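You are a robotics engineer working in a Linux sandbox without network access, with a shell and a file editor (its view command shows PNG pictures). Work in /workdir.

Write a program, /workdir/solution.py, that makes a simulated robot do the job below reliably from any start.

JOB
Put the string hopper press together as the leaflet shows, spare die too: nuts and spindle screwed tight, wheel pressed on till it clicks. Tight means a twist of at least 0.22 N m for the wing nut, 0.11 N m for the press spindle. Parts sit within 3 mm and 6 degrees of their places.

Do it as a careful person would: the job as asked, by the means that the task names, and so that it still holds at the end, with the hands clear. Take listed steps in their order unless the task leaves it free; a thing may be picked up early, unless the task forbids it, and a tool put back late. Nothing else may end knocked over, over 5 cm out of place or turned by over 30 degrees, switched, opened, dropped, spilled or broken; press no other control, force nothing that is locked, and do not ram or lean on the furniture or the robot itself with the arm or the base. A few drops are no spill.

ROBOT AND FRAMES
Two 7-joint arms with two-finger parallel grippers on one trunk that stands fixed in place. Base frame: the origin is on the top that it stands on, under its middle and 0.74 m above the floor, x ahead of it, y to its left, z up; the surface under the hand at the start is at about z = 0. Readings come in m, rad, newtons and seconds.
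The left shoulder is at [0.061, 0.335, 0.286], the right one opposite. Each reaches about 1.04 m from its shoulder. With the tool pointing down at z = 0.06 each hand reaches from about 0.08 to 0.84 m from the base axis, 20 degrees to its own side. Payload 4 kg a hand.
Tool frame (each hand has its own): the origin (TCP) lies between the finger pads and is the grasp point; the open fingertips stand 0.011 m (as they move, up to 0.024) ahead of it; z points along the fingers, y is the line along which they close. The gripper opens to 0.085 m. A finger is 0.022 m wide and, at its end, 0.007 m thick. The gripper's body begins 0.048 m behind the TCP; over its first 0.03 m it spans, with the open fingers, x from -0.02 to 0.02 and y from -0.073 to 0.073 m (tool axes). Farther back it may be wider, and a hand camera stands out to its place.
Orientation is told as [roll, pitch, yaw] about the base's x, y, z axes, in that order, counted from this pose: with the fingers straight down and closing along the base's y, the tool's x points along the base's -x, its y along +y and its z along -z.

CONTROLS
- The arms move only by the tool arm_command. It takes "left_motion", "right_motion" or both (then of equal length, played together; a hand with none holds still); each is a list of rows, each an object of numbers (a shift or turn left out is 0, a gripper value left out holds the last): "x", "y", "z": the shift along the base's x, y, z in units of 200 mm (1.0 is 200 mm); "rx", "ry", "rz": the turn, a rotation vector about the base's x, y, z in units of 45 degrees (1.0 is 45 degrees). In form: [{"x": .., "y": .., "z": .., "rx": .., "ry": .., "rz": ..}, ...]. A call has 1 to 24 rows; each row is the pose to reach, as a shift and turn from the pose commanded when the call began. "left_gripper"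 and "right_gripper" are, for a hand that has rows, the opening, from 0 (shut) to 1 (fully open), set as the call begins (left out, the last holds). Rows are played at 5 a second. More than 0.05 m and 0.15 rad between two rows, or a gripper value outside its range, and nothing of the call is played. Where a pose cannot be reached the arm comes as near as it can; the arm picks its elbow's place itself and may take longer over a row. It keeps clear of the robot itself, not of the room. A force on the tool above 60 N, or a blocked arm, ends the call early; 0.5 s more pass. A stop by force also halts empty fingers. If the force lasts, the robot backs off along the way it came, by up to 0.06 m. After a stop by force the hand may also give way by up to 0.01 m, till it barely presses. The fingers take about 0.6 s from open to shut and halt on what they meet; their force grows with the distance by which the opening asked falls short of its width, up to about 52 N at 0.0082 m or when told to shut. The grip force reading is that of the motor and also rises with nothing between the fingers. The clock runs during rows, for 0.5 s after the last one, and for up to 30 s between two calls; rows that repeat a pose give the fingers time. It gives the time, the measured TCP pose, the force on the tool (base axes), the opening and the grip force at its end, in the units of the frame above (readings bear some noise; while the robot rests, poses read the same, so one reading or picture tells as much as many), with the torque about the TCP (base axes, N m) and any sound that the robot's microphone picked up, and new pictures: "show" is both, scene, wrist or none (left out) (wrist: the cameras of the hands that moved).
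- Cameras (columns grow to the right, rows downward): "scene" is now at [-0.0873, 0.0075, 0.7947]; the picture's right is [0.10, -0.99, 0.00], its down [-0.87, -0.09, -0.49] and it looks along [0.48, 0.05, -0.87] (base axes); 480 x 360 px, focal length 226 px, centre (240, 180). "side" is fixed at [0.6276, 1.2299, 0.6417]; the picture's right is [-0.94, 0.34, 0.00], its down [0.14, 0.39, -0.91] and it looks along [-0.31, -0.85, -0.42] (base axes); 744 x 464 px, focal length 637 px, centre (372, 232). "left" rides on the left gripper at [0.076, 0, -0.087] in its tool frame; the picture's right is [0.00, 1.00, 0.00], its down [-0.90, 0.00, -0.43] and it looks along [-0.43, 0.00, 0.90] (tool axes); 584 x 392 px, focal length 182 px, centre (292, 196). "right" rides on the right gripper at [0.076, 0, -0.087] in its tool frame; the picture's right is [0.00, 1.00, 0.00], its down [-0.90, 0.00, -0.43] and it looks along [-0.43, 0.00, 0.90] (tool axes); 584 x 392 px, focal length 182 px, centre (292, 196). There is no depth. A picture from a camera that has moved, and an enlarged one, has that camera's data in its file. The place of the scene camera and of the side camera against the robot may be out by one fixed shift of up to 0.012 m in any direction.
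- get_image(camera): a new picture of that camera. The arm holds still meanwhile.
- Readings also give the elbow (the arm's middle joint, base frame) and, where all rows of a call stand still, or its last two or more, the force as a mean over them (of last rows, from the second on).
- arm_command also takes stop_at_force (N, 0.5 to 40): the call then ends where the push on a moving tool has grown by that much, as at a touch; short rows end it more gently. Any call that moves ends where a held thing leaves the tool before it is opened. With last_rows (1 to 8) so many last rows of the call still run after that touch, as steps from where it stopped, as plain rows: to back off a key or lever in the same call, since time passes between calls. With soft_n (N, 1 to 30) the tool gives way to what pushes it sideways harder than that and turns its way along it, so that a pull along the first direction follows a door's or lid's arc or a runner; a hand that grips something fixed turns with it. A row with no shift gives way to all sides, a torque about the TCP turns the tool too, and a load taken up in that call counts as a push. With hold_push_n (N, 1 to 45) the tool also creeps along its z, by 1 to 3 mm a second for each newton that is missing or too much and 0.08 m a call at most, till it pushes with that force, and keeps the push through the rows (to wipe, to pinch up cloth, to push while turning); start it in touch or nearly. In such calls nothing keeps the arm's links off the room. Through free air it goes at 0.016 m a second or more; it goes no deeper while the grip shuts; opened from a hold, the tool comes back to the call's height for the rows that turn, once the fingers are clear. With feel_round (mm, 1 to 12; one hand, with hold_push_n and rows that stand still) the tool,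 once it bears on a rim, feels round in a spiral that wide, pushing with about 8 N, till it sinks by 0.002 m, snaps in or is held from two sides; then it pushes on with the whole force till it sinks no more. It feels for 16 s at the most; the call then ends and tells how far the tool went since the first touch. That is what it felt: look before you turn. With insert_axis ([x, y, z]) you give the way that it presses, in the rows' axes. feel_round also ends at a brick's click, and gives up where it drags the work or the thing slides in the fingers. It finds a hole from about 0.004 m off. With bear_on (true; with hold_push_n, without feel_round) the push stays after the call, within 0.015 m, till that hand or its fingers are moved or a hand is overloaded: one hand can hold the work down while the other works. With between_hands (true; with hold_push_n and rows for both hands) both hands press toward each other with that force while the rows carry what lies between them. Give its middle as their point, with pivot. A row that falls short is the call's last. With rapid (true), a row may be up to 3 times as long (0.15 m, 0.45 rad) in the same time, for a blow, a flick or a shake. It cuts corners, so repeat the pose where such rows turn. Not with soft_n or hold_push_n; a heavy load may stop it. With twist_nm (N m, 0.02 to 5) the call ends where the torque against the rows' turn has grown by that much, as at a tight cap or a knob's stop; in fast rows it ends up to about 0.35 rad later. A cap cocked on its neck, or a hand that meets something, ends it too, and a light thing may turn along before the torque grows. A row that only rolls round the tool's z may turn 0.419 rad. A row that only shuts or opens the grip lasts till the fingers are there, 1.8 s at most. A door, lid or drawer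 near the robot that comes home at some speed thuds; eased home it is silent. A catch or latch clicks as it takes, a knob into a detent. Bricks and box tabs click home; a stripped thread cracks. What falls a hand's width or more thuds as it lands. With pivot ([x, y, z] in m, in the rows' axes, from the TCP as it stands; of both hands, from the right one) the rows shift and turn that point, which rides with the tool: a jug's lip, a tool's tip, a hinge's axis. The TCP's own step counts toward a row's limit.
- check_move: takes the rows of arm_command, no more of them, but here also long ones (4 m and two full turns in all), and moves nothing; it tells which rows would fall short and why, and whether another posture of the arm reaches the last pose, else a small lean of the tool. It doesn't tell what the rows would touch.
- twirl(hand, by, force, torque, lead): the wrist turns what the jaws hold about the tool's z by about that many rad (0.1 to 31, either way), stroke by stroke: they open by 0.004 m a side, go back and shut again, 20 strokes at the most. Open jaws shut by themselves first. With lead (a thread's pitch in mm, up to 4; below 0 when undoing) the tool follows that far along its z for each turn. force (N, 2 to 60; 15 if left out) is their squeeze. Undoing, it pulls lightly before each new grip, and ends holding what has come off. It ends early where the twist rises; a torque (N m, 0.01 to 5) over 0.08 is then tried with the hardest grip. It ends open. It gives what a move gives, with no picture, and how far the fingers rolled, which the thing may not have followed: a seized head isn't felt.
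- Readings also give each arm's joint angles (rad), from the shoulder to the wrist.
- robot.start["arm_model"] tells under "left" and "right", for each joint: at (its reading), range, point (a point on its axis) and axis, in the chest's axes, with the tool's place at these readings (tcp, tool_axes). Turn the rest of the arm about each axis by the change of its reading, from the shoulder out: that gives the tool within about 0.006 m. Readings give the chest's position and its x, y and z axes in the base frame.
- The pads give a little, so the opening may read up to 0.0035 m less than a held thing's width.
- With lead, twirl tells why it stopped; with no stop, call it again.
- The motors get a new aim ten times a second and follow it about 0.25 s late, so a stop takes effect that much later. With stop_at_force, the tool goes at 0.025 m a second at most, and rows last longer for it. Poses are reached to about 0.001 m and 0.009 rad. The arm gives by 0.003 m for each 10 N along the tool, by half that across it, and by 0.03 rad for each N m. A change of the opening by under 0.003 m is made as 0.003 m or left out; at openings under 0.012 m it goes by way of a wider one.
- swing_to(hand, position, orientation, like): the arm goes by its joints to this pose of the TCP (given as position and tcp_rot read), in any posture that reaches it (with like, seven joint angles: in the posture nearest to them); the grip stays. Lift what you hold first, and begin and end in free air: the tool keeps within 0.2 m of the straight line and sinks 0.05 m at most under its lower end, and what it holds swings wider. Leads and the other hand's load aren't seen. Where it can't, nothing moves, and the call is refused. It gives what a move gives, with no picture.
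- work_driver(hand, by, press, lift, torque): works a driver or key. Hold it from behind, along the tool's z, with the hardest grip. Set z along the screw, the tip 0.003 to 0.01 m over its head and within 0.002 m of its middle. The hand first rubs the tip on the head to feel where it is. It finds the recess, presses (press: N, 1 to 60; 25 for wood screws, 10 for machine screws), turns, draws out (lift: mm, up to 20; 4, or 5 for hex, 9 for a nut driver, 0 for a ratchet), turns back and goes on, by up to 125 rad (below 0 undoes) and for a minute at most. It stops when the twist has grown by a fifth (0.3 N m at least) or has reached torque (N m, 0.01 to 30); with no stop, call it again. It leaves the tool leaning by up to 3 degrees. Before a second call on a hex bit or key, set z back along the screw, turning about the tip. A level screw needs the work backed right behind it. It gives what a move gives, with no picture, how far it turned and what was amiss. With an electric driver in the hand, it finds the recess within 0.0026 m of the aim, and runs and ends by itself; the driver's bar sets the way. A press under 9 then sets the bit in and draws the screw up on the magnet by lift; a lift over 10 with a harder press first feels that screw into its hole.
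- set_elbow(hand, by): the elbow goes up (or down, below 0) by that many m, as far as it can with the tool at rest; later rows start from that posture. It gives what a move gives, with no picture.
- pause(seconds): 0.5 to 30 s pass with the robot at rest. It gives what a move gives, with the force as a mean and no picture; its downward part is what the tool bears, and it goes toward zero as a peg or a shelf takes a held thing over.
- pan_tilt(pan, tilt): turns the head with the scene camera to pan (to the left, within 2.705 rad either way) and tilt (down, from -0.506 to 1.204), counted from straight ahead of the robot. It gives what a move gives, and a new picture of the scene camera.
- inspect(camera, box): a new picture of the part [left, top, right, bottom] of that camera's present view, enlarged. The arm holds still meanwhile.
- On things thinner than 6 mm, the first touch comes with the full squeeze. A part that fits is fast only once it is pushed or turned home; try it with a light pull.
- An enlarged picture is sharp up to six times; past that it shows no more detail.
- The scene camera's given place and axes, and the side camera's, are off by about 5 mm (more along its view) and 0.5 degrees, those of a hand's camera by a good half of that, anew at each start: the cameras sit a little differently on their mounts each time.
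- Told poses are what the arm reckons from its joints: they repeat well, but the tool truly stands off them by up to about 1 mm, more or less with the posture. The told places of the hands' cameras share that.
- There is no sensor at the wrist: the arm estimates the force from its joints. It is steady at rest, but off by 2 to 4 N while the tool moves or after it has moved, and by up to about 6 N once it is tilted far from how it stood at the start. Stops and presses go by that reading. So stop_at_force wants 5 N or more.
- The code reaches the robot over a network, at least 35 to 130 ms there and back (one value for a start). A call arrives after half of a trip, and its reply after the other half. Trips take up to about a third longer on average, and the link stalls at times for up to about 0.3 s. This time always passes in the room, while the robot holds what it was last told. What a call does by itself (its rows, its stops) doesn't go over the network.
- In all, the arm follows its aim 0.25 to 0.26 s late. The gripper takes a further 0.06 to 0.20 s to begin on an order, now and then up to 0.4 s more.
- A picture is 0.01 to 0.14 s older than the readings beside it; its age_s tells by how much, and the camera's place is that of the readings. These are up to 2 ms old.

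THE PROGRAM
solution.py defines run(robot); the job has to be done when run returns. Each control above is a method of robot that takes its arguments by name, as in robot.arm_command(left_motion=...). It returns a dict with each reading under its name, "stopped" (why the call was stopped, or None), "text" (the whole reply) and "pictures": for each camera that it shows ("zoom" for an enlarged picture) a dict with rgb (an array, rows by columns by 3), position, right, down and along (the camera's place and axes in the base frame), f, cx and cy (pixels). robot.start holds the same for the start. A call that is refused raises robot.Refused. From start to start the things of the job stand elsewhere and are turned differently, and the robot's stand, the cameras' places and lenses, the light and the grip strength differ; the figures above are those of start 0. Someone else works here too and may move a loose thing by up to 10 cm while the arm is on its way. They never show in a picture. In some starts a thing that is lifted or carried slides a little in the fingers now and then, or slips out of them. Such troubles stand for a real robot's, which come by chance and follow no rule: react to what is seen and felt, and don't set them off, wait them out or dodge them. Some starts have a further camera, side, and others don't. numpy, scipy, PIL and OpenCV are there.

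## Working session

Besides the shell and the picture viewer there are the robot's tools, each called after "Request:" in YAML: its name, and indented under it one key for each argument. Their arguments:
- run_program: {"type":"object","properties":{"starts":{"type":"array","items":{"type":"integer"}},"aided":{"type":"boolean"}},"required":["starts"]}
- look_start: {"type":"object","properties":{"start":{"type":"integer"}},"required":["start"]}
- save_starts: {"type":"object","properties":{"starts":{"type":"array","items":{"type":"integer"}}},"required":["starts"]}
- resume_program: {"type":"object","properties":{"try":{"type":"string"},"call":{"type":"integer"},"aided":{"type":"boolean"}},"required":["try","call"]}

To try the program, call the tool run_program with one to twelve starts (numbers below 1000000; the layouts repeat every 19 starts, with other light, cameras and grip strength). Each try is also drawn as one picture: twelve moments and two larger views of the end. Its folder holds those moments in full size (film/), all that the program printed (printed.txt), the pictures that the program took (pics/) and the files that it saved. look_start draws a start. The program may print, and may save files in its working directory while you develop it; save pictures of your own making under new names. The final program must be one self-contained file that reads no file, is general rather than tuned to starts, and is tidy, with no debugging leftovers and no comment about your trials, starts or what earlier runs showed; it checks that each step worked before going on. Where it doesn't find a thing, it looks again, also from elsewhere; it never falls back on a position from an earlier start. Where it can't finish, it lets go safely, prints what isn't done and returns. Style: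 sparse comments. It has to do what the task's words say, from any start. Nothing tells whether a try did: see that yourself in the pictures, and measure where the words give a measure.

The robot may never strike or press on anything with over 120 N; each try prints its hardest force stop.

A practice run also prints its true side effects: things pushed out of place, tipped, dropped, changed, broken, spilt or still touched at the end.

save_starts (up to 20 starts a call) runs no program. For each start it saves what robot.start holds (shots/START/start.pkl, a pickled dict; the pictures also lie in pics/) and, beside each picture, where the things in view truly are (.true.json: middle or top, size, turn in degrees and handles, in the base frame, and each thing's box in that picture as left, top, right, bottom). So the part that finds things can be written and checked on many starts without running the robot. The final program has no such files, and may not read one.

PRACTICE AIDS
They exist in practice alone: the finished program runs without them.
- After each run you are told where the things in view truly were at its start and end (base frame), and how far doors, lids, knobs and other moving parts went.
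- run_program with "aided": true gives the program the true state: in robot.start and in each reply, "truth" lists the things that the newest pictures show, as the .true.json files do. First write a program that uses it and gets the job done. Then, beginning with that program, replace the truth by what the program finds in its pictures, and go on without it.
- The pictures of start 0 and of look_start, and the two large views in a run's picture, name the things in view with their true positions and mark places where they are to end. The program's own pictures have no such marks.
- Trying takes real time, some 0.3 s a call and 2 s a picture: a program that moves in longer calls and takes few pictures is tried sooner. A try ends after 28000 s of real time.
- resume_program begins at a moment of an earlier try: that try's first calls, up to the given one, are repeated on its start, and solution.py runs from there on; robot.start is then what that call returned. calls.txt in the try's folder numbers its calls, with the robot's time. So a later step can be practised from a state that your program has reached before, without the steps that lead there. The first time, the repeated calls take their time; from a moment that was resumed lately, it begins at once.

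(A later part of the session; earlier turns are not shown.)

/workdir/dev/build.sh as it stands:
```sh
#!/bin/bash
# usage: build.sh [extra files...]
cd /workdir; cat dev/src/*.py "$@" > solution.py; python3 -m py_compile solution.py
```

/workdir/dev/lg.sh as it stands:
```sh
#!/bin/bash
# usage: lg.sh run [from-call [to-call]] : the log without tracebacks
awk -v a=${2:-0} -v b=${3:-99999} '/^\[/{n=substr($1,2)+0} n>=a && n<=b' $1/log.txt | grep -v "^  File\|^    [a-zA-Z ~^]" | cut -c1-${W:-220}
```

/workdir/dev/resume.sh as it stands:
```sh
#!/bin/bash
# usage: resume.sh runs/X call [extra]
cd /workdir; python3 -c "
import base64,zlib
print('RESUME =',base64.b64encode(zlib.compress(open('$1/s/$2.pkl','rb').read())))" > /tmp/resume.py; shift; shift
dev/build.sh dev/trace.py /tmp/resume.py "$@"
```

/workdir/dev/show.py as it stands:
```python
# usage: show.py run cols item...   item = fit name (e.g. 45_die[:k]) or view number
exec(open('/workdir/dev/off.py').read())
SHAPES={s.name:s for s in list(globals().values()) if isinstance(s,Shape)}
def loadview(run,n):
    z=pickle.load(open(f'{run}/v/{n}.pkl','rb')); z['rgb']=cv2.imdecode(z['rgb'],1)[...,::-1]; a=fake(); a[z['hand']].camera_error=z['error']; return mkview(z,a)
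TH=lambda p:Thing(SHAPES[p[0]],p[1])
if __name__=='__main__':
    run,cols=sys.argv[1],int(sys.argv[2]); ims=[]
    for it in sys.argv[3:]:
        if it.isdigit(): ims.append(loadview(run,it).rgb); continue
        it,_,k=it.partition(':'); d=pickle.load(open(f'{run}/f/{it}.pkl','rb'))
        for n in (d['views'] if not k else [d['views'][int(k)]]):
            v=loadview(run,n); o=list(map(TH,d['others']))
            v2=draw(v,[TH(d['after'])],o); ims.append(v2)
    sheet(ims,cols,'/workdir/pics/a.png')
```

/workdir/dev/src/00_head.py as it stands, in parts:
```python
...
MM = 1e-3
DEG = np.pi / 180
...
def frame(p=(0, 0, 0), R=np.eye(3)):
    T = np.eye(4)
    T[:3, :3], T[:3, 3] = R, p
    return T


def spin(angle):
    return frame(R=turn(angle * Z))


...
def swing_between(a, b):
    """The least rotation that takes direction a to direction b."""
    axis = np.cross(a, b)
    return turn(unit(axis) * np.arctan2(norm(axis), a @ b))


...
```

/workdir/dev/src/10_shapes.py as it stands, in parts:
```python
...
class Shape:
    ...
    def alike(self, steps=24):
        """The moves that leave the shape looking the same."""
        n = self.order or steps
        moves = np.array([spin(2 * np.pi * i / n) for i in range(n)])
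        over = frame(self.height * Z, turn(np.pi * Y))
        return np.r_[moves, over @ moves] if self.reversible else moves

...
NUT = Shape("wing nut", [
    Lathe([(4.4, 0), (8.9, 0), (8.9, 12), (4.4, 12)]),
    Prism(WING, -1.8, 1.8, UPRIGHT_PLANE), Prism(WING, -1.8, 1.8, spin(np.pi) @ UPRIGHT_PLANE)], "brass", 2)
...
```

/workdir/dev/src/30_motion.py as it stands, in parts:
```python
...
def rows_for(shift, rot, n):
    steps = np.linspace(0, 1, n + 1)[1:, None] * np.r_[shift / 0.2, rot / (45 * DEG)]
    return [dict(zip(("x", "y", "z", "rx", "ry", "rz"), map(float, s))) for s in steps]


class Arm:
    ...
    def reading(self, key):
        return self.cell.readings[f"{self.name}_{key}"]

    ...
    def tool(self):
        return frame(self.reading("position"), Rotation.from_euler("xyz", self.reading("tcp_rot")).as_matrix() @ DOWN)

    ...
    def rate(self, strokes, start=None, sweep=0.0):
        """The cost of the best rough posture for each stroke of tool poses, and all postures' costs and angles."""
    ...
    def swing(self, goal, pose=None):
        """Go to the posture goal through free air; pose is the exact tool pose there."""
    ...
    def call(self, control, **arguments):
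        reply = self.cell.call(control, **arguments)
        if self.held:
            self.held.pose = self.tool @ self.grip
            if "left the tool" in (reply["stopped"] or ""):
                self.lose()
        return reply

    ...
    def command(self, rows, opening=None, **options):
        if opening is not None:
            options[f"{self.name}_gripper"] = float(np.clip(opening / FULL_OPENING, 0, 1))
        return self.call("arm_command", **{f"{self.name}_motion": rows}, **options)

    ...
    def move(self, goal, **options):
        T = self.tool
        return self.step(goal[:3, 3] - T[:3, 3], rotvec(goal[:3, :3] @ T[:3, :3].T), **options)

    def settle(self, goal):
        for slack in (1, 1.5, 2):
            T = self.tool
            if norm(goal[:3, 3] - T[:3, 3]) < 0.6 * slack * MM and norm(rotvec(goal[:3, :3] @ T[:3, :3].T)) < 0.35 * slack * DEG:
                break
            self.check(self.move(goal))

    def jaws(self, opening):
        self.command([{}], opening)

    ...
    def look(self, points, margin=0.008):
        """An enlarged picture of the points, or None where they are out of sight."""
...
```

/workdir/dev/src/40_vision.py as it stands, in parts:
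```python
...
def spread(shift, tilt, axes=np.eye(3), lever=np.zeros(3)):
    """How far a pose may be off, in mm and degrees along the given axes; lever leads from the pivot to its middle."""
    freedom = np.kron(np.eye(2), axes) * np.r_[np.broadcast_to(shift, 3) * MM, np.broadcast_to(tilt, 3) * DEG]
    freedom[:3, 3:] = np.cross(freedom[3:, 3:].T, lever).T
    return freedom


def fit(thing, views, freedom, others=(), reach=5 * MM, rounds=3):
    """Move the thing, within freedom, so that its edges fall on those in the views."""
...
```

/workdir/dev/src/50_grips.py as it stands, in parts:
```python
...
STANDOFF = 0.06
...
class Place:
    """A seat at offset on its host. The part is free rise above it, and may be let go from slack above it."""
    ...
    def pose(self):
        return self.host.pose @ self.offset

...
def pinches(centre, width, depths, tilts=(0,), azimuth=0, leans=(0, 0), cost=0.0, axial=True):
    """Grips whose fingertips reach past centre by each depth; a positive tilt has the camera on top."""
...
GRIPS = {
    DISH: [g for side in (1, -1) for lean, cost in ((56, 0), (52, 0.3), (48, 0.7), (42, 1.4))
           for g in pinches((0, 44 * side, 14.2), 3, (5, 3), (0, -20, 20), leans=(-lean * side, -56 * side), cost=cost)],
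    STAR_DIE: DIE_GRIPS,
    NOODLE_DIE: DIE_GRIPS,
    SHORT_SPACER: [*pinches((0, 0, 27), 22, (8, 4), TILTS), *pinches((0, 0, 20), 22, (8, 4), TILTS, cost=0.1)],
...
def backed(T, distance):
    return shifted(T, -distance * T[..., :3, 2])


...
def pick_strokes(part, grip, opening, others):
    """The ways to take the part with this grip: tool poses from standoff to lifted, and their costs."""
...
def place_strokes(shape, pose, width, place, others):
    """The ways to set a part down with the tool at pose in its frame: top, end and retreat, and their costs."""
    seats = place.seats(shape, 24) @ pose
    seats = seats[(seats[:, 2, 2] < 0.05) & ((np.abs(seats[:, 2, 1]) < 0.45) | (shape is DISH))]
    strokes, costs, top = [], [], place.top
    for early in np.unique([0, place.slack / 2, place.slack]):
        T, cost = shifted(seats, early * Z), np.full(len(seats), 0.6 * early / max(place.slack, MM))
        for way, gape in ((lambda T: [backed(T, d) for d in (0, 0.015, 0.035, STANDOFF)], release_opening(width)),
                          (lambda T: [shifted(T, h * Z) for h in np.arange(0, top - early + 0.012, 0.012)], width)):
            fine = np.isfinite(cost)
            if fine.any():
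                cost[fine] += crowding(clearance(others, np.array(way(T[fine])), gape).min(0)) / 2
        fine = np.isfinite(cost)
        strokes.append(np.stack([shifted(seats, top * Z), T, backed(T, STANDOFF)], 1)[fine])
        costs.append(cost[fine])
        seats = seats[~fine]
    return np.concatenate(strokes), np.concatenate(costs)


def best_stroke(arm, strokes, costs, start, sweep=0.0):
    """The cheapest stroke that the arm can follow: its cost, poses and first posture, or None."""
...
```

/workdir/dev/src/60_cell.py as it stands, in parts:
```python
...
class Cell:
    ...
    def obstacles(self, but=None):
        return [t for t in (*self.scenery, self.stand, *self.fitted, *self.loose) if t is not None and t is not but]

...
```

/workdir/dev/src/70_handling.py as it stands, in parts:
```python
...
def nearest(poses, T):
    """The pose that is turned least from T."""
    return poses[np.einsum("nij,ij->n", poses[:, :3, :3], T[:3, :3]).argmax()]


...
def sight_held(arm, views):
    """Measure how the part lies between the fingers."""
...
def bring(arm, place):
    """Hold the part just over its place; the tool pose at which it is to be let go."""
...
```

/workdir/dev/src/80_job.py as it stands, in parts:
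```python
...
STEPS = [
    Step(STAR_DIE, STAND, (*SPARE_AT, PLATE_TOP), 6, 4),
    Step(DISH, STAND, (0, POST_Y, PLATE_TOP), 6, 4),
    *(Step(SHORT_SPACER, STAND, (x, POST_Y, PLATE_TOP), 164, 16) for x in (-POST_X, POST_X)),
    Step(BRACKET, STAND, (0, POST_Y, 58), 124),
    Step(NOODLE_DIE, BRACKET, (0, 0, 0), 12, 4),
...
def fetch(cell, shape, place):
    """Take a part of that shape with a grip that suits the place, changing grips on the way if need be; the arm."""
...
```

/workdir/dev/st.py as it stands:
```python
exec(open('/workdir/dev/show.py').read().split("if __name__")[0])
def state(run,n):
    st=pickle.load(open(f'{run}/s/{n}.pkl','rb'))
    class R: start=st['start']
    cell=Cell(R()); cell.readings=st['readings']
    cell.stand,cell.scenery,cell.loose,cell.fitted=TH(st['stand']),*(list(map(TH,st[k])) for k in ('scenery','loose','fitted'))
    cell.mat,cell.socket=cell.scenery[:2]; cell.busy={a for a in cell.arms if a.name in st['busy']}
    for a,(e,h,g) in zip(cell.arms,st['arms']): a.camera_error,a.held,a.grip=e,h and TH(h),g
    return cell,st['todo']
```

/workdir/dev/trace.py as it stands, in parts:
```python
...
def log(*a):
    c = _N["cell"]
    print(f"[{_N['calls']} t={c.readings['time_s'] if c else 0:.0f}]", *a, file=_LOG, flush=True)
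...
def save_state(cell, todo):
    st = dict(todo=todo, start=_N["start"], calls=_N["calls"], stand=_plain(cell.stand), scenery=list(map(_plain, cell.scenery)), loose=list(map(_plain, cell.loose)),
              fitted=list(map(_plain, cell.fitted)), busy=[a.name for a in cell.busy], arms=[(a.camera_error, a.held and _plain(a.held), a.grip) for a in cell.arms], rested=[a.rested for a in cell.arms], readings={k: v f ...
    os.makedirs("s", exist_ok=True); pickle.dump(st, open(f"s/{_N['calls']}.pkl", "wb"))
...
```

```bash
cd /workdir; W=210 dev/lg.sh runs/018_start2 291 298; python3 dev/show.py runs/018_start2 2 292_nut 294_nut; ls runs/018_start2/film
```

```text
[291 t=440]     swing r   -> [ 322.5 -393.8   94.2] F [ 1.6 -1.2 -0.6] T [11. 38. 15.] o 58.3 ff 0.0 j7 -1.532  
[292 t=440] sight_loose wing nut [292] score 0.62 n 312 d [-0.2 -0.1 -0.4] r [-0.3  0.4  0.5] at [ 320.9 -390.8   18.6] tilt 90.0
[293 t=442]     arm_c r [  0.5  -0.  -40.6  -0.2   0.3   0.4] {'stop_at_force': 9} -> [ 323.2 -394.1   53.4] F [ 0.  -0.8 -0.5] T [ 1. 10.  1.] o 58.3 ff 0.0 j7 -1.693  
[294 t=442] sight_loose wing nut [294] score 0.62 n 310 d [-0.3  0.3 -0.2] r [ 0.2 -0.4 -0.9] at [ 320.6 -390.6   18.4] tilt 90.0
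[295 t=443]     arm_c r [ -0.7   0.4 -20.    0.1  -0.1  -0.9] {'stop_at_force': 9} -> [ 322.5 -392.8   33.8] F [ 0.5  0.  -0.1] T [-9. 12. -6.] o 58.3 ff 0.0 j7 -1.824  
[296 t=444]     arm_c r [-0.  -0.9 -0.4 -0.  -0.2  0.1]  -> [ 322.8 -394.3   33.8] F [ 0.6  0.5 -0.3] T [-8. 14. -5.] o 58.3 ff 0.0 j7 -1.822  
[297 t=446]     arm_c r [0 0 0 0 0 0] {'right_gripper': 0.0} -> [ 322.6 -394.2   34.2] F [0.3 0.1 3.5] T [-20.  20.  11.] o 0.0 ff 35.2 j7 -1.824  
[298 t=447]     arm_c r [0 0 0 0 0 0] {'right_gripper': 0.691} -> [ 322.7 -394.2   33.4] F [0.7 0.4 0.2] T [-9. 21.  4.] o 58.8 ff 0.1 j7 -1.819  
[298 t=447] !!!! SETBACK the wing nut was not caught by the fingers
[298 t=447] Traceback (most recent call last):
<run_path>.Astray: the wing nut was not caught by the fingers

[298 t=447] END
00_432s.png
01_432s.png
02_432s.png
03_432s.png
04_432s.png
05_432s.png
06_447s.png
07_447s.png
08_447s.png
09_447s.png
10_447s.png
11_447s.png
```

View /workdir/pics/a.png

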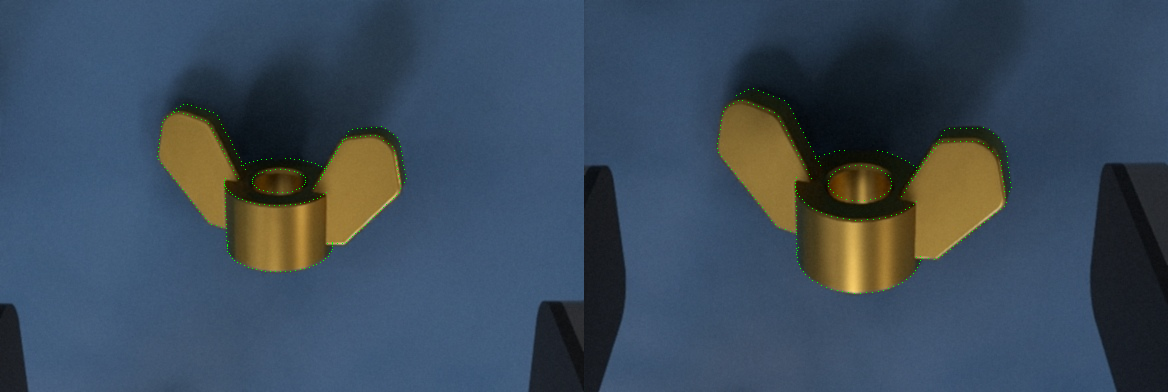

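```bash
cd /workdir; sed -i 's/((np.abs(seats\[:, 2, 1\]) < 0.45) | (shape is DISH))/((np.abs(seats[:, 2, 1]) < 0.45) | place.on_stand | (shape is DISH))/' dev/src/50_grips.py
cat > /tmp/e1.py <<'E'
def EXPERIMENT(cell):
    step = STEPS[11]
    GRIPS[NUT] = [g for side in (90, -90) for over in (33.5, 213.5) for g in pinches((16.9, 0, 19.2), 12, (6, 5), range(side - 20, side + 21, 10), 90, (over, over))]
    place = Place(cell.stand, frame(np.array(step.at) * MM), step.rise * MM, 0)
    arm = fetch(cell, NUT, place)
    end = bring(arm, place)
    save_state(cell, 11)
    log("end", end[:3, 3] * 1e3, arm.tool[:3, 2])
    arm.move(end, stop_at_force=6)
    log("nut bottom over stand", (arm.held.pose[2, 3] - cell.stand.pose[2, 3]) * 1e3)
    sight_held(arm, [arm.look(arm.held.points)])
    log("nut bottom over stand", (arm.held.pose[2, 3] - cell.stand.pose[2, 3]) * 1e3)
    save_state(cell, 11)
E
dev/resume.sh runs/015_start2 288 /tmp/e1.py
```

```text
(no output)
```

Request:
resume_program:
  try: "015_start2"
  call: 288

```text
start 2: the program ran to its end; ended at 433 s after 0 calls; force stops 0; side effects: none; picture: runs/019_start2/film.png
truly, at the start (base frame, m): press stand middle [0.36, -0.035, 0.101], turned -90.0 degrees; steel catch dish middle [0.533, 0.375, 0.02], turned 56.0 degrees; short spacer middle [0.269, 0.329, 0.03], turned 72.0 degrees; long spacer middle [0.223, 0.328, 0.05], turned -178.0 degrees; short spacer middle [0.233, -0.029, 0.03], turned 53.0 degrees; long spacer middle [0.216, 0.286, 0.05], turned 62.0 degrees; barrel bracket middle [0.475, -0.325, 0.028], turned -90.0 degrees; brass noodle die middle [0.147, 0.097, 0.009], turned -171.0 degrees; copper star die middle [0.355, 0.326, 0.019], turned 69.0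 degrees; brass barrel middle [0.485, 0.239, 0.041], turned -64.0 degrees; wooden piston middle [0.395, 0.137, 0.036], turned -117.0 degrees; top bridge middle [0.385, -0.325, 0.03], turned -90.0 degrees; wing nut middle [0.235, -0.258, 0.019], turned -23.0 degrees; wing nut middle [0.321, -0.39, 0.019], turned 31.0 degrees; press spindle middle [0.304, -0.286, 0.025], turned 5.0 degrees; black hand wheel middle [0.182, -0.148, 0.017], turned 71.0 degrees
truly, at the end (base frame, m): press stand middle [0.36, -0.035, 0.101], turned -90.0 degrees; steel catch dish middle [0.39, -0.034, 0.038], turned -21.0 degrees; short spacer middle [0.39, 0.046, 0.048], turned -31.0 degrees; long spacer middle [0.39, -0.115, 0.12], turned 81.0 degrees; short spacer middle [0.39, -0.115, 0.048], turned 23.0 degrees; long spacer middle [0.39, 0.046, 0.12], turned -21.0 degrees; barrel bracket middle [0.391, -0.035, 0.074], turned -90.0 degrees; brass noodle die middle [0.391, -0.035, 0.077], turned 142.0 degrees; copper star die middle [0.31, 0.026, 0.037], turned 24.0 degrees; brass barrel middle [0.392, -0.035, 0.103], turned -94.0 degrees; wooden piston middle [0.392, -0.035, 0.124], turned -177.0 degrees; top bridge middle [0.391, -0.035, 0.168], turned -90.0 degrees; wing nut middle [0.235, -0.258, 0.019], turned -23.0 degrees; wing nut middle [0.321, -0.39, 0.019], turned 31.0 degrees; press spindle middle [0.304, -0.286, 0.025], turned 5.0 degrees; black hand wheel middle [0.182, -0.148, 0.017], turned 71.0 degrees
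<run_path>.Astray: the wing nut cannot be taken where it lies
```

```bash
cd /workdir; W=210 dev/lg.sh runs/019_start2; ls runs/019_start2/f
```

```text
[288 t=433] plan wing nut regrips 0 cpu 0.3 None
[288 t=433] plan wing nut regrips 0 cpu 0.1 None
[288 t=433] plan wing nut regrips 1 cpu 4.4 None
[288 t=433] plan wing nut regrips 1 cpu 4.0 None
[288 t=433] plan wing nut regrips 2 cpu 152.6 None
[288 t=433] plan wing nut regrips 2 cpu 147.1 None
[288 t=433] !!!! SETBACK the wing nut cannot be taken where it lies
[288 t=433] Traceback (most recent call last):
<run_path>.Astray: the wing nut cannot be taken where it lies

[288 t=433] ENDls: cannot access 'runs/019_start2/f': No such file or directory
```

```bash
cd /workdir; cat > /tmp/p1.py <<'E'
exec(open('/workdir/dev/st.py').read())
cell,todo=state('runs/015_start2',288)
step=STEPS[11]
place=Place(cell.stand,frame(np.array(step.at)*MM),step.rise*MM,0)
G=[g for side in (90, -90) for over in (33.5, 213.5) for g in pinches((16.9, 0, 19.2), 12, (6,), (side,), 90, (over, over))]
for part in [p for p in cell.loose if p.shape is NUT]:
    others=cell.obstacles(part)
    for grip in G:
        picks,c=pick_strokes(part,grip,min(grip.width+.009,.085),others)
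        puts,pc=place_strokes(NUT,grip.shut,grip.width,place,others)
        print(grip.pose[:3,:3].T.round(2).tolist(),(grip.pose[:3,3]*1e3).round(1),len(picks),len(puts),[ (a.rate(picks,a.joints)[0].min() if len(picks) else 0, a.rate(puts)[0].min() if len(puts) else 0) for a in cell.arms])
E
python3 /tmp/p1.py
```

```text
[[0.55, -0.0, 0.83], [-0.83, 0.0, 0.55], [-0.0, -1.0, -0.0]] [16.9 18.5 19.2] 0 0 [(0, 0), (0, 0)]
[[-0.55, -0.0, -0.83], [0.83, -0.0, -0.55], [-0.0, -1.0, 0.0]] [16.9 18.5 19.2] 0 0 [(0, 0), (0, 0)]
[[-0.55, -0.0, -0.83], [-0.83, 0.0, 0.55], [0.0, 1.0, -0.0]] [ 16.9 -18.5  19.2] 1 0 [(np.float64(inf), 0), (np.float64(1.4764231855396228), 0)]
[[0.55, -0.0, 0.83], [0.83, -0.0, -0.55], [0.0, 1.0, 0.0]] [ 16.9 -18.5  19.2] 1 0 [(np.float64(inf), 0), (np.float64(0.5868230101343253), 0)]
[[0.55, -0.0, 0.83], [-0.83, 0.0, 0.55], [-0.0, -1.0, -0.0]] [16.9 18.5 19.2] 0 0 [(0, 0), (0, 0)]
[[-0.55, -0.0, -0.83], [0.83, -0.0, -0.55], [-0.0, -1.0, 0.0]] [16.9 18.5 19.2] 0 0 [(0, 0), (0, 0)]
[[-0.55, -0.0, -0.83], [-0.83, 0.0, 0.55], [0.0, 1.0, -0.0]] [ 16.9 -18.5  19.2] 1 0 [(np.float64(1.23200690522524), 0), (np.float64(inf), 0)]
[[0.55, -0.0, 0.83], [0.83, -0.0, -0.55], [0.0, 1.0, 0.0]] [ 16.9 -18.5  19.2] 1 0 [(np.float64(2.1142722772886393), 0), (np.float64(inf), 0)]
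```

```bash
cd /workdir; sed -i 's/place = Place(cell.stand, frame(np.array(step.at) \* MM), step.rise \* MM, 0)/place = Place(cell.stand, frame(np.array([-80, 30, 176]) * MM), 6 * MM, 0)/' /tmp/e1.py; dev/resume.sh runs/015_start2 288 /tmp/e1.py
```

```text
(no output)
```

Request:
resume_program:
  try: "015_start2"
  call: 288

```text
start 2: the program ran to its end; ended at 465 s after 23 calls; force stops 0; side effects: pr nut0 is still touched; picture: runs/020_start2/film.png
truly, at the start (base frame, m): press stand middle [0.36, -0.035, 0.101], turned -90.0 degrees; steel catch dish middle [0.533, 0.375, 0.02], turned 56.0 degrees; short spacer middle [0.269, 0.329, 0.03], turned 72.0 degrees; long spacer middle [0.223, 0.328, 0.05], turned -178.0 degrees; short spacer middle [0.233, -0.029, 0.03], turned 53.0 degrees; long spacer middle [0.216, 0.286, 0.05], turned 62.0 degrees; barrel bracket middle [0.475, -0.325, 0.028], turned -90.0 degrees; brass noodle die middle [0.147, 0.097, 0.009], turned -171.0 degrees; copper star die middle [0.355, 0.326, 0.019], turned 69.0 degrees; brass barrel middle [0.485, 0.239, 0.041], turned -64.0 degrees; wooden piston middle [0.395, 0.137, 0.036], turned -117.0 degrees; top bridge middle [0.385, -0.325, 0.03], turned -90.0 degrees; wing nut middle [0.235, -0.258, 0.019], turned -23.0 degrees; wing nut middle [0.321, -0.39, 0.019], turned 31.0 degrees; press spindle middle [0.304, -0.286, 0.025], turned 5.0 degrees; black hand wheel middle [0.182, -0.148, 0.017], turned 71.0 degrees
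truly, at the end (base frame, m): press stand middle [0.36, -0.035, 0.101], turned -90.0 degrees; steel catch dish middle [0.39, -0.034, 0.038], turned -21.0 degrees; short spacer middle [0.39, 0.046, 0.048], turned -31.0 degrees; long spacer middle [0.39, -0.115, 0.12], turned 81.0 degrees; short spacer middle [0.39, -0.115, 0.048], turned 23.0 degrees; long spacer middle [0.39, 0.046, 0.12], turned -21.0 degrees; barrel bracket middle [0.391, -0.035, 0.074], turned -90.0 degrees; brass noodle die middle [0.391, -0.035, 0.077], turned 142.0 degrees; copper star die middle [0.31, 0.026, 0.037], turned 24.0 degrees; brass barrel middle [0.392, -0.035, 0.103], turned -94.0 degrees; wooden piston middle [0.392, -0.035, 0.124], turned -177.0 degrees; top bridge middle [0.391, -0.035, 0.168], turned -90.0 degrees; wing nut middle [0.389, 0.045, 0.197], turned -32.0 degrees; wing nut middle [0.321, -0.39, 0.019], turned 31.0 degrees; press spindle middle [0.304, -0.286, 0.025], turned 5.0 degrees; black hand wheel middle [0.182, -0.148, 0.017], turned 71.0 degrees
```

```bash
cd /workdir; W=210 dev/lg.sh runs/020_start2; ls runs/020_start2/f
```

```text
[288 t=433] plan wing nut regrips 0 cpu 0.6 press stand [389.8  44.6 185.8] right 4.29 w 12 z [0.0, 1.0, 0.0] at [ 16.9 -18.5  19.2]
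[288 t=433] plan wing nut regrips 0 cpu 0.3 press stand [389.8  44.6 185.8] left 4.25 w 12 z [-0.1, 0.98, -0.14] at [ 18.7 -18.2  21.9]
[289 t=434]     arm_c l [0 0 0 0 0 0] {'left_gripper': 0.353} -> [299.9 620.3 420.4] F [-0.1 -2.9  0.3] T [34. 13. -2.] o 31.9 ff 0.0 j7 -1.986  
[290 t=437]     swing r   -> [ 480.  -358.7  329.8] F [ 1.   1.9 -0.5] T [-44.  25.  21.] o 41.5 ff 0.1 j7 -2.414  
[291 t=440]     swing r   -> [ 300.  -620.   420.2] F [ 1.9 -0.5 -1.4] T [-3. 48. 14.] o 41.5 ff 0.0 j7 -2.192  
[292 t=442]     swing l   -> [491.  103.4 500.1] F [ 1.  -1.2 -1. ] T [ 12.  26. -10.] o 31.9 ff 0.0 j7 -1.843  
[293 t=445]     swing l   -> [ 225.6 -275.7   99.9] F [ 0.6 -0.2  0. ] T [ 13.  22. -16.] o 31.9 ff 0.1 j7 -1.682  
[294 t=445] sight_loose wing nut [294] score 0.57 n 295 d [ 0.1  0.9 -0.9] r [-0.2 -0.4  2.5] at [ 235.7 -258.5   17.9] tilt 90.0
[295 t=448]     arm_c l [ -3.7   8.3 -39.9  -0.3  -0.5   2.6] {'stop_at_force': 9} -> [ 221.8 -267.7   59.9] F [ 0.3 -0.9  0. ] T [21. -5.  1.] o 31.9 ff 0.1 j7 -1.688  
[296 t=448] sight_loose wing nut [296] score 0.58 n 296 d [0.3 0.2 0.5] r [0.1 0.2 0.2] at [ 236.  -258.4   18.4] tilt 90.0
[297 t=449]     arm_c l [ -1.7   4.4 -18.9   0.2   0.2   0.4] {'stop_at_force': 9} -> [ 220.6 -263.    40.6] F [1.9 0.1 0.2] T [ 9. 24.  7.] o 31.9 ff 0.1 j7 -1.682  
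[298 t=450]     arm_c l [-0.5 -0.3  0.4  0.2  0.2 -0.2]  -> [ 220.6 -263.2   41.5] F [ 1.9  0.1 -0.2] T [ 7. 30.  7.] o 31.9 ff 0.0 j7 -1.688  
[299 t=451]     arm_c l [0 0 0 0 0 0] {'left_gripper': 0.0} -> [ 220.6 -263.3   41.5] F [ 2.1  0.  -0.3] T [ 5. 32.  6.] o 12.5 ff 44.8 j7 -1.688  
[300 t=452]     arm_c l [ 0.  0. 60.  0.  0.  0.]  -> [ 220.4 -263.4  100.8] F [ 0.8 -1.4 -0.7] T [30. 27. -3.] o 12.5 ff 44.8 j7 -1.71  
[301 t=452] sight_held wing nut [301] score 0.65 n 254 d [ 0.2 -0.1  0. ] r [ 1.2 -1.3 -1.2] at [ 235.9 -258.2   77.7] tilt 90.0
[302 t=457]     swing l   -> [343.1 -81.  278.7] F [ 2.3 -0.2 -1.8] T [ 24.  41. -11.] o 12.5 ff 45.3 j7 -0.958  
[303 t=460]     swing l   -> [446.2 133.9 251.5] F [ 0.3  0.4 -0.2] T [-6. -8.  3.] o 12.5 ff 45.0 j7 0.049  
[304 t=460] sight_stand press stand [304] score 0.41 n 380 d [-0.3  0.3 -0.1] r [ 0.  0. -0.] at [359.7 -35.2 103.9] tilt 0.0
[305 t=462]     arm_c l [-64.2 -63.7 -14.9   0.2  -0.2   0.1]  -> [381.3  69.7 237.2] F [ 0.6  0.1 -0.1] T [15.  4.  0.] o 12.5 ff 45.1 j7 0.192  
[306 t=463]     arm_c l [  0.7   0.5 -11.6  -0.3   0.3  -0.3] {'stop_at_force': 9} -> [382.4  70.  225.2] F [ 1.6 -0.1 -0.3] T [  1.  -6. -11.] o 12.5 ff 44.8 j7 0.209  
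[307 t=463] sight_held wing nut [307] score 0.70 n 254 d [-0.1  0.2  0. ] r [ 0.1 -0.1 -0.3] at [390.   44.5 215.2] tilt 0.4
[308 t=463] sight_stand press stand [308, 307] score 0.45 n 260 d [ 0.4 -0.2 -0.1] r [ 0.  0. -0.] at [360.1 -35.4 103.9] tilt 0.0
[309 t=464]     arm_c l [-0.1  0.1  0.1  0.2 -0.4  0.2]  -> [382.5  70.  225.4] F [ 1.7 -0.5 -0.3] T [  6.   7. -18.] o 12.5 ff 44.8 j7 0.215  
[309 t=464] end [382.3  70.1 207.3] [-0.4 -0.9 -0.2]
[310 t=465]     arm_c l [ -0.2   0.1 -18.1   0.    0.1   0.3] {'stop_at_force': 6} -> [381.8  70.3 207.1] F [-0.5 -0.4 -1.3] T [-10.  -6.  14.] o 12.5 ff 43.8 j7 0.241  
[310 t=465] nut bottom over stand 175.62570252632779
[311 t=465] sight_held wing nut [311] score 0.68 n 260 d [ 0.2  0.5 -0.1] r [-0.1 -1.7  1. ] at [390.1  44.9 197.1] tilt 1.4
[311 t=465] nut bottom over stand 175.79580745807417
[311 t=465] END
294_nut.pkl
296_nut.pkl
301_nut.pkl
304_stand.pkl
307_nut.pkl
308_stand.pkl
311_nut.pkl
```

```bash
cd /workdir; cat > /tmp/e1.py <<'E'
def depth(cell, part): log("bottom over stand %.1f" % ((part.pose[2, 3] - cell.stand.pose[2, 3]) * 1e3), "yaw %.1f" % (np.arctan2(part.pose[1, 0], part.pose[0, 0]) / DEG))
def EXPERIMENT(cell):
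    arm = cell.arms[0]; part = arm.held
    arm.step(-6 * MM * Z, stop_at_force=6, speed=0.005)
    depth(cell, part)
    sight_held(arm, [arm.look(arm.held.points)])
    depth(cell, part)
    arm.held = None
    arm.jaws(0.022)
    part.pose = fit(part, [arm.look(part.points)], spread(2, 4), cell.obstacles()).thing.pose
    depth(cell, part)
    arm.move(backed(arm.tool, STANDOFF), stop_at_force=12)
    part.pose = fit(part, [arm.look(part.points)], spread(2, 4), cell.obstacles()).thing.pose
    depth(cell, part)
    cell.loose.append(part)
    save_state(cell, 11)
E
dev/resume.sh runs/020_start2 311 /tmp/e1.py
```

```text
(no output)
```

Request:
resume_program:
  try: "020_start2"
  call: 311

```text
start 2: the program ran to its end; ended at 472 s after 6 calls; force stops 0; side effects: none; picture: runs/021_start2/film.png
truly, at the start (base frame, m): press stand middle [0.36, -0.035, 0.101], turned -90.0 degrees; steel catch dish middle [0.533, 0.375, 0.02], turned 56.0 degrees; short spacer middle [0.269, 0.329, 0.03], turned 72.0 degrees; long spacer middle [0.223, 0.328, 0.05], turned -178.0 degrees; short spacer middle [0.233, -0.029, 0.03], turned 53.0 degrees; long spacer middle [0.216, 0.286, 0.05], turned 62.0 degrees; barrel bracket middle [0.475, -0.325, 0.028], turned -90.0 degrees; brass noodle die middle [0.147, 0.097, 0.009], turned -171.0 degrees; copper star die middle [0.355, 0.326, 0.019], turned 69.0 degrees; brass barrel middle [0.485, 0.239, 0.041], turned -64.0 degrees; wooden piston middle [0.395, 0.137, 0.036], turned -117.0 degrees; top bridge middle [0.385, -0.325, 0.03], turned -90.0 degrees; wing nut middle [0.235, -0.258, 0.019], turned -23.0 degrees; wing nut middle [0.321, -0.39, 0.019], turned 31.0 degrees; press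 spindle middle [0.304, -0.286, 0.025], turned 5.0 degrees; black hand wheel middle [0.182, -0.148, 0.017], turned 71.0 degrees
truly, at the end (base frame, m): press stand middle [0.36, -0.035, 0.101], turned -90.0 degrees; steel catch dish middle [0.39, -0.034, 0.038], turned -21.0 degrees; short spacer middle [0.39, 0.046, 0.048], turned -31.0 degrees; long spacer middle [0.39, -0.115, 0.12], turned 81.0 degrees; short spacer middle [0.39, -0.115, 0.048], turned 23.0 degrees; long spacer middle [0.39, 0.046, 0.12], turned -21.0 degrees; barrel bracket middle [0.391, -0.035, 0.074], turned -90.0 degrees; brass noodle die middle [0.391, -0.035, 0.077], turned 142.0 degrees; copper star die middle [0.31, 0.026, 0.037], turned 24.0 degrees; brass barrel middle [0.392, -0.035, 0.103], turned -94.0 degrees; wooden piston middle [0.392, -0.035, 0.124], turned -177.0 degrees; top bridge middle [0.391, -0.035, 0.168], turned -90.0 degrees; wing nut middle [0.39, 0.045, 0.195], turned -31.0 degrees; wing nut middle [0.321, -0.39, 0.019], turned 31.0 degrees; press spindle middle [0.304, -0.286, 0.025], turned 5.0 degrees; black hand wheel middle [0.182, -0.148, 0.017], turned 71.0 degrees
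```

```bash
cd /workdir; W=210 dev/lg.sh runs/021_start2; python3 dev/show.py runs/021_start2 3 $(ls runs/021_start2/f | sed 's/.pkl//')
```

```text
[312 t=467]     arm_c l [-0. -0. -6.  0.  0.  0.] {'stop_at_force': 6} -> [382.6  70.2 205. ] F [-0.4 -0.8 -0.6] T [-10.  10.  22.] o 12.5 ff 44.7 j7 0.243 STOP stopped in row 6 (left hand): the force on the to
[312 t=467] bottom over stand 173.7 yaw 149.2
[313 t=467] sight_held wing nut [313] score 0.65 n 253 d [-0.2 -0.3  0.2] r [ 0.2  0.5 -0.5] at [390.4  44.7 194.9] tilt 0.9
[313 t=467] bottom over stand 173.6 yaw 149.5
[314 t=468]     arm_c l [0 0 0 0 0 0] {'left_gripper': 0.259} -> [382.6  70.2 205. ] F [-0.9 -0.3 -1.2] T [-4.  6. 30.] o 22.1 ff 0.0 j7 0.25  
[315 t=468] EXPERIMENT wing nut [315] score 0.71 n 277 d [ 0.2  0.2 -0.2] r [ 0.  -0.1 -0.1] at [390.5  44.9 194.7] tilt 0.8
[315 t=468] bottom over stand 173.5 yaw 149.3
[316 t=472]     arm_c l [22.3 54.9  9.6  0.   0.   0. ] {'stop_at_force': 12} -> [404.6 125.8 214.8] F [ 1.4 -2.1 -0.9] T [  4.   1. -17.] o 22.1 ff 0.1 j7 0.199  
[317 t=472] EXPERIMENT wing nut [317] score 0.64 n 286 d [0.3 0.6 0.2] r [-0.2 -0.  -1.1] at [390.8  45.5 195. ] tilt 0.9
[317 t=472] bottom over stand 173.7 yaw 148.2
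[317 t=472] END
```

View /workdir/pics/a.png

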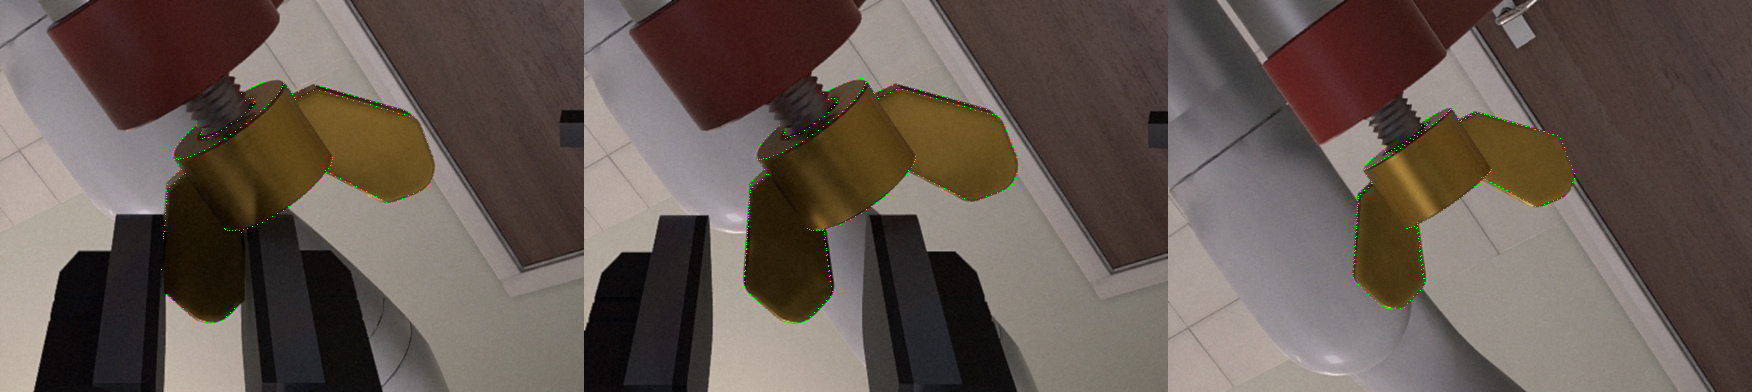

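```bash
cd /workdir; cat > /tmp/e1.py <<'E'
def depth(cell, part): log("bottom over stand %.1f" % ((part.pose[2, 3] - cell.stand.pose[2, 3]) * 1e3), "yaw %.1f" % (np.arctan2(part.pose[1, 0], part.pose[0, 0]) / DEG))
def EXPERIMENT(cell):
    part = cell.loose[-1]
    part.pose = frame(part.pose[:3, 3], swing_between(part.axis, Z) @ part.pose[:3, :3])
    grip = next(pinches((0, 0, 6), 17.8, (4,)))
    T = part.pose @ NUT.alike() @ grip.pose
    strokes = np.stack([backed(T, STANDOFF), *(T @ spin(a) for a in np.linspace(0, 3.5, 6))], 1)
    best = min(((b, a) for a in cell.arms for b in [best_stroke(a, strokes, np.zeros(len(T)), a.joints)] if b), key=lambda b: b[0][0])
    (_, stroke, posture), arm = best
    arm.jaws(0.05)
    cell.swing(arm, posture, stroke[0])
    def look():
        part.pose = fit(part, [arm.look(part.points)], spread(1.5, (0.5, 0.5, 8)), cell.obstacles(part)).thing.pose
        depth(cell, part)
    def goal(T):
        level = frame(part.pose[:3, 3], swing_between(part.axis, Z) @ part.pose[:3, :3])
        return nearest(level @ NUT.alike() @ grip.pose, T)
    look()
    arm.move(goal(arm.tool), stop_at_force=9)
    for i in range(3):
        look()
        arm.settle(goal(arm.tool))
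        arm.jaws(0)
        arm.command(rows_for(np.zeros(3), -np.pi * Z, 10), twist_nm=0.3)
        arm.jaws(0.05)
        look()
        arm.command(rows_for(np.zeros(3), np.pi * Z, 8))
    look()
    save_state(cell, 11)
E
dev/resume.sh runs/021_start2 317 /tmp/e1.py
```

```text
(no output)
```

Request:
resume_program:
  try: "021_start2"
  call: 317

```text
start 2: the program ran to its end; ended at 515 s after 28 calls; force stops 0; side effects: none; picture: runs/022_start2/film.png
truly, at the start (base frame, m): press stand middle [0.36, -0.035, 0.101], turned -90.0 degrees; steel catch dish middle [0.533, 0.375, 0.02], turned 56.0 degrees; short spacer middle [0.269, 0.329, 0.03], turned 72.0 degrees; long spacer middle [0.223, 0.328, 0.05], turned -178.0 degrees; short spacer middle [0.233, -0.029, 0.03], turned 53.0 degrees; long spacer middle [0.216, 0.286, 0.05], turned 62.0 degrees; barrel bracket middle [0.475, -0.325, 0.028], turned -90.0 degrees; brass noodle die middle [0.147, 0.097, 0.009], turned -171.0 degrees; copper star die middle [0.355, 0.326, 0.019], turned 69.0 degrees; brass barrel middle [0.485, 0.239, 0.041], turned -64.0 degrees; wooden piston middle [0.395, 0.137, 0.036], turned -117.0 degrees; top bridge middle [0.385, -0.325, 0.03], turned -90.0 degrees; wing nut middle [0.235, -0.258, 0.019], turned -23.0 degrees; wing nut middle [0.321, -0.39, 0.019], turned 31.0 degrees; press spindle middle [0.304, -0.286, 0.025], turned 5.0 degrees; black hand wheel middle [0.182, -0.148, 0.017], turned 71.0 degrees
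truly, at the end (base frame, m): press stand middle [0.36, -0.035, 0.101], turned -90.0 degrees; steel catch dish middle [0.39, -0.034, 0.038], turned -21.0 degrees; short spacer middle [0.39, 0.046, 0.048], turned -31.0 degrees; long spacer middle [0.39, -0.115, 0.12], turned 81.0 degrees; short spacer middle [0.39, -0.115, 0.048], turned 23.0 degrees; long spacer middle [0.39, 0.046, 0.12], turned -21.0 degrees; barrel bracket middle [0.391, -0.035, 0.074], turned -90.0 degrees; brass noodle die middle [0.391, -0.035, 0.077], turned 142.0 degrees; copper star die middle [0.31, 0.026, 0.037], turned 24.0 degrees; brass barrel middle [0.392, -0.035, 0.103], turned -94.0 degrees; wooden piston middle [0.392, -0.035, 0.124], turned -177.0 degrees; top bridge middle [0.391, -0.035, 0.168], turned -90.0 degrees; wing nut middle [0.39, 0.045, 0.193], turned 148.0 degrees; wing nut middle [0.321, -0.39, 0.019], turned 31.0 degrees; press spindle middle [0.304, -0.286, 0.025], turned 5.0 degrees; black hand wheel middle [0.182, -0.148, 0.017], turned 71.0 degrees
```

```bash
cd /workdir; W=230 dev/lg.sh runs/022_start2
```

```text
[318 t=473]     arm_c l [0 0 0 0 0 0] {'left_gripper': 0.588} -> [404.6 125.7 215. ] F [ 1.4 -2.  -1.2] T [  0.   3. -16.] o 49.9 ff 0.0 j7 0.199  
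[319 t=478]     swing l   -> [337.5  22.5 273.6] F [ 1.7 -0.6 -1.5] T [-2. 26. -6.] o 49.9 ff 0.1 j7 -0.686  
[320 t=479]     swing l   -> [390.9  45.7 270.2] F [ 1.1 -2.9 -0.2] T [28. 18.  0.] o 49.9 ff 0.0 j7 -0.71  
[321 t=479] look wing nut [321] score 0.61 n 338 d [-0.  -0.6  0. ] r [0.2 0.2 1.3] at [390.7  44.7 195. ] tilt 0.3
[321 t=479] bottom over stand 173.7 yaw 149.5
[322 t=482]     arm_c l [ -0.3  -0.9 -60.2  -0.   -0.    1.3] {'stop_at_force': 9} -> [390.3  45.  210.1] F [1.9 0.  1.7] T [ 5. 41.  0.] o 49.9 ff 0.0 j7 -0.78  
[323 t=482] look wing nut [323] score 0.68 n 275 d [-0.2 -0.1 -0.6] r [ 0.   0.3 -0.3] at [390.5  44.6 194.4] tilt 0.6
[323 t=482] bottom over stand 173.1 yaw 149.2
[324 t=483]     arm_c l [ 0.1 -0.3 -0.7 -0.1  0.1 -0. ]  -> [390.5  44.  209. ] F [ 0.8 -0.1  1.1] T [  3.  16. -15.] o 49.9 ff 0.0 j7 -0.782  
[325 t=484]     arm_c l [0 0 0 0 0 0] {'left_gripper': 0.0} -> [390.9  44.4 209.5] F [1.1 0.7 0.7] T [  8.   9. -14.] o 18.0 ff 45.1 j7 -0.78  
[326 t=490]     arm_c l [   0.    0.    0.   -0.   -0. -180.] {'twist_nm': 0.3} -> [389.2  45.7 209. ] F [-3.5  5.   0.8] T [  4.  38. -10.] o 18.0 ff 45.5 j7 1.936  
[327 t=491]     arm_c l [0 0 0 0 0 0] {'left_gripper': 0.588} -> [389.2  45.7 209. ] F [ 1.7  0.2 -0.3] T [ -4.  25. -12.] o 49.7 ff 0.0 j7 1.939  
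[328 t=491] look wing nut [328] score 0.58 n 277 d [-0.3  0.  -0.5] r [-0.1 -0.6 -0.1] at [390.2  44.6 193.9] tilt 0.2
[328 t=491] bottom over stand 172.6 yaw 149.1
[329 t=494]     arm_c l [  0.   0.   0.   0.   0. 180.]  -> [390.4  43.4 209.2] F [-1.  -1.5  0.3] T [36. -2.  2.] o 49.7 ff 0.1 j7 0.028  
[330 t=494] look wing nut [330] score 0.66 n 274 d [ 0.2  0.6 -0.5] r [-0.1  0.1  0.2] at [390.4  45.2 193.4] tilt 0.1
[330 t=494] bottom over stand 172.1 yaw 149.3
[331 t=495]     arm_c l [-0.   1.9 -0.7  0.3 -0.3 -0.7]  -> [390.5  45.9 208.8] F [-0.8 -1.2 -0.7] T [  9.  -7. -18.] o 49.7 ff 0.1 j7 0.035  
[332 t=496]     arm_c l [-0.1 -0.6 -0.3 -0.3  0.3  0.6]  -> [390.3  45.6 208.8] F [ 0.  -1.1 -0.8] T [ 5.  5. 11.] o 49.7 ff 0.0 j7 0.04  
[333 t=497]     arm_c l [0 0 0 0 0 0] {'left_gripper': 0.0} -> [390.1  45.1 208.9] F [-0.8 -2.1 -0.6] T [-4. 18.  2.] o 18.0 ff 45.2 j7 0.04  
[334 t=500]     arm_c l [   0.    0.    0.   -0.   -0. -180.] {'twist_nm': 0.3} -> [389.7  45.  208.2] F [-4.7 -2.  -1.4] T [ 2. 18. -7.] o 18.0 ff 44.7 j7 2.149  
[335 t=502]     arm_c l [0 0 0 0 0 0] {'left_gripper': 0.588} -> [389.8  45.1 208.2] F [-0.9 -0.5 -1.2] T [13. -5. -7.] o 49.7 ff 0.1 j7 2.152  
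[336 t=502] look wing nut [336] score 0.58 n 274 d [ 0.  -0.5 -0.5] r [-0.2 -0.4 -0.6] at [390.4  44.8 192.9] tilt 0.3
[336 t=502] bottom over stand 171.6 yaw 148.7
[337 t=505]     arm_c l [  0.   0.   0.   0.   0. 180.]  -> [390.   45.2 208.2] F [ 0.5 -1.2  0.1] T [31. 12. -5.] o 49.7 ff 0.1 j7 0.267  
[338 t=505] look wing nut [338] score 0.66 n 269 d [-0.1  0.4 -0.2] r [-0.1 -0.3  0. ] at [390.3  45.1 192.7] tilt 0.6
[338 t=505] bottom over stand 171.4 yaw 148.8
[339 t=506]     arm_c l [ 0.4 -0.1 -0.4  0.2  0.  -0.7]  -> [390.9  45.4 208.2] F [ 0.5 -2.  -0.1] T [48.  2. -2.] o 49.7 ff 0.0 j7 0.278  
[340 t=507]     arm_c l [0 0 0 0 0 0] {'left_gripper': 0.0} -> [390.8  44.5 208.3] F [-0.9 -4.3  0.1] T [36. 11. -4.] o 18.0 ff 45.4 j7 0.278  
[341 t=510]     arm_c l [   0.    0.    0.   -0.   -0. -180.] {'twist_nm': 0.3} -> [388.8  45.7 207.4] F [-5.9 -1.3 -1.2] T [ 30.  12. -15.] o 18.0 ff 44.8 j7 2.119  
[342 t=512]     arm_c l [0 0 0 0 0 0] {'left_gripper': 0.588} -> [388.8  45.6 207.5] F [ 0.1 -1.5 -1.5] T [25.  9. -7.] o 49.7 ff 0.0 j7 2.121  
[343 t=512] look wing nut [343] score 0.57 n 288 d [ 0.3 -0.5 -0.2] r [-0.  -0.3 -0.3] at [390.6  44.6 192.5] tilt 0.9
[343 t=512] bottom over stand 171.3 yaw 148.5
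[344 t=515]     arm_c l [  0.   0.   0.   0.   0. 180.]  -> [390.2  44.5 207.7] F [ 0.5 -0.4 -0.8] T [-2. 12. -4.] o 49.7 ff 0.1 j7 0.241  
[345 t=515] look wing nut [345] score 0.66 n 270 d [-0.5  0.8 -0.3] r [-0.   0.  -0.3] at [390.   45.5 192.2] tilt 0.9
[345 t=515] bottom over stand 170.9 yaw 148.2
[345 t=515] END
```

```bash
cd /workdir; cat > /tmp/e1.py <<'E'
def depth(cell, part): log("bottom over stand %.1f" % ((part.pose[2, 3] - cell.stand.pose[2, 3]) * 1e3), "yaw %.1f" % (np.arctan2(part.pose[1, 0], part.pose[0, 0]) / DEG))
def EXPERIMENT(cell):
    part = cell.loose[-1]; arm = cell.arms[0]
    grip = next(pinches((0, 0, 6), 17.8, (4,)))
    def look():
        part.pose = fit(part, [arm.look(part.points)], spread(1.5, (0.5, 0.5, 8)), cell.obstacles(part)).thing.pose
        depth(cell, part)
    def goal(T):
        level = frame(part.pose[:3, 3], swing_between(part.axis, Z) @ part.pose[:3, :3])
        return nearest(level @ NUT.alike() @ grip.pose, T)
    for i in range(9):
        if part.pose[2, 3] - cell.stand.pose[2, 3] < 0.1673: break
        arm.settle(goal(arm.tool))
        arm.jaws(0)
        arm.command(rows_for(-0.6 * MM * Z, -np.pi * Z, 10), twist_nm=0.2)
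        arm.jaws(0.05)
        arm.command(rows_for(np.zeros(3), np.pi * Z, 8))
        look()
    arm.settle(goal(arm.tool))
    save_state(cell, 11)
    for k in range(4):
        arm.jaws(0)
        for i in range(12):
            arm.command(rows_for(np.zeros(3), -15 * DEG * Z, 2))
            if arm.reading("ft_torque")[2] > 0.3: break
        else:
            arm.jaws(0.05)
            arm.command(rows_for(np.zeros(3), np.pi * Z, 8))
            look()
            arm.settle(goal(arm.tool))
            save_state(cell, 11)
            continue
        break
    cell.call("pause", seconds=1)
    log(arm.reading("ft_torque"))
    arm.jaws(0.05)
    save_state(cell, 11)
E
dev/resume.sh runs/022_start2 345 /tmp/e1.py
```

```text
(no output)
```

Request:
resume_program:
  try: "022_start2"
  call: 345

```text
start 2: the program ran to its end; ended at 657 s after 105 calls; force stops 0; side effects: none; picture: runs/023_start2/film.png
truly, at the start (base frame, m): press stand middle [0.36, -0.035, 0.101], turned -90.0 degrees; steel catch dish middle [0.533, 0.375, 0.02], turned 56.0 degrees; short spacer middle [0.269, 0.329, 0.03], turned 72.0 degrees; long spacer middle [0.223, 0.328, 0.05], turned -178.0 degrees; short spacer middle [0.233, -0.029, 0.03], turned 53.0 degrees; long spacer middle [0.216, 0.286, 0.05], turned 62.0 degrees; barrel bracket middle [0.475, -0.325, 0.028], turned -90.0 degrees; brass noodle die middle [0.147, 0.097, 0.009], turned -171.0 degrees; copper star die middle [0.355, 0.326, 0.019], turned 69.0 degrees; brass barrel middle [0.485, 0.239, 0.041], turned -64.0 degrees; wooden piston middle [0.395, 0.137, 0.036], turned -117.0 degrees; top bridge middle [0.385, -0.325, 0.03], turned -90.0 degrees; wing nut middle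 [0.235, -0.258, 0.019], turned -23.0 degrees; wing nut middle [0.321, -0.39, 0.019], turned 31.0 degrees; press spindle middle [0.304, -0.286, 0.025], turned 5.0 degrees; black hand wheel middle [0.182, -0.148, 0.017], turned 71.0 degrees
truly, at the end (base frame, m): press stand middle [0.36, -0.035, 0.101], turned -90.0 degrees; steel catch dish middle [0.391, -0.034, 0.038], turned -21.0 degrees; short spacer middle [0.39, 0.046, 0.048], turned -31.0 degrees; long spacer middle [0.39, -0.115, 0.12], turned 81.0 degrees; short spacer middle [0.39, -0.115, 0.048], turned 23.0 degrees; long spacer middle [0.39, 0.046, 0.12], turned -21.0 degrees; barrel bracket middle [0.391, -0.035, 0.074], turned -90.0 degrees; brass noodle die middle [0.391, -0.035, 0.077], turned 142.0 degrees; copper star die middle [0.31, 0.026, 0.037], turned 24.0 degrees; brass barrel middle [0.392, -0.035, 0.103], turned -94.0 degrees; wooden piston middle [0.393, -0.035, 0.124], turned -177.0 degrees; top bridge middle [0.391, -0.035, 0.168], turned -90.0 degrees; wing nut middle [0.39, 0.045, 0.187], turned -38.0 degrees; wing nut middle [0.321, -0.39, 0.019], turned 31.0 degrees; press spindle middle [0.304, -0.286, 0.025], turned 5.0 degrees; black hand wheel middle [0.182, -0.148, 0.017], turned 71.0 degrees
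```

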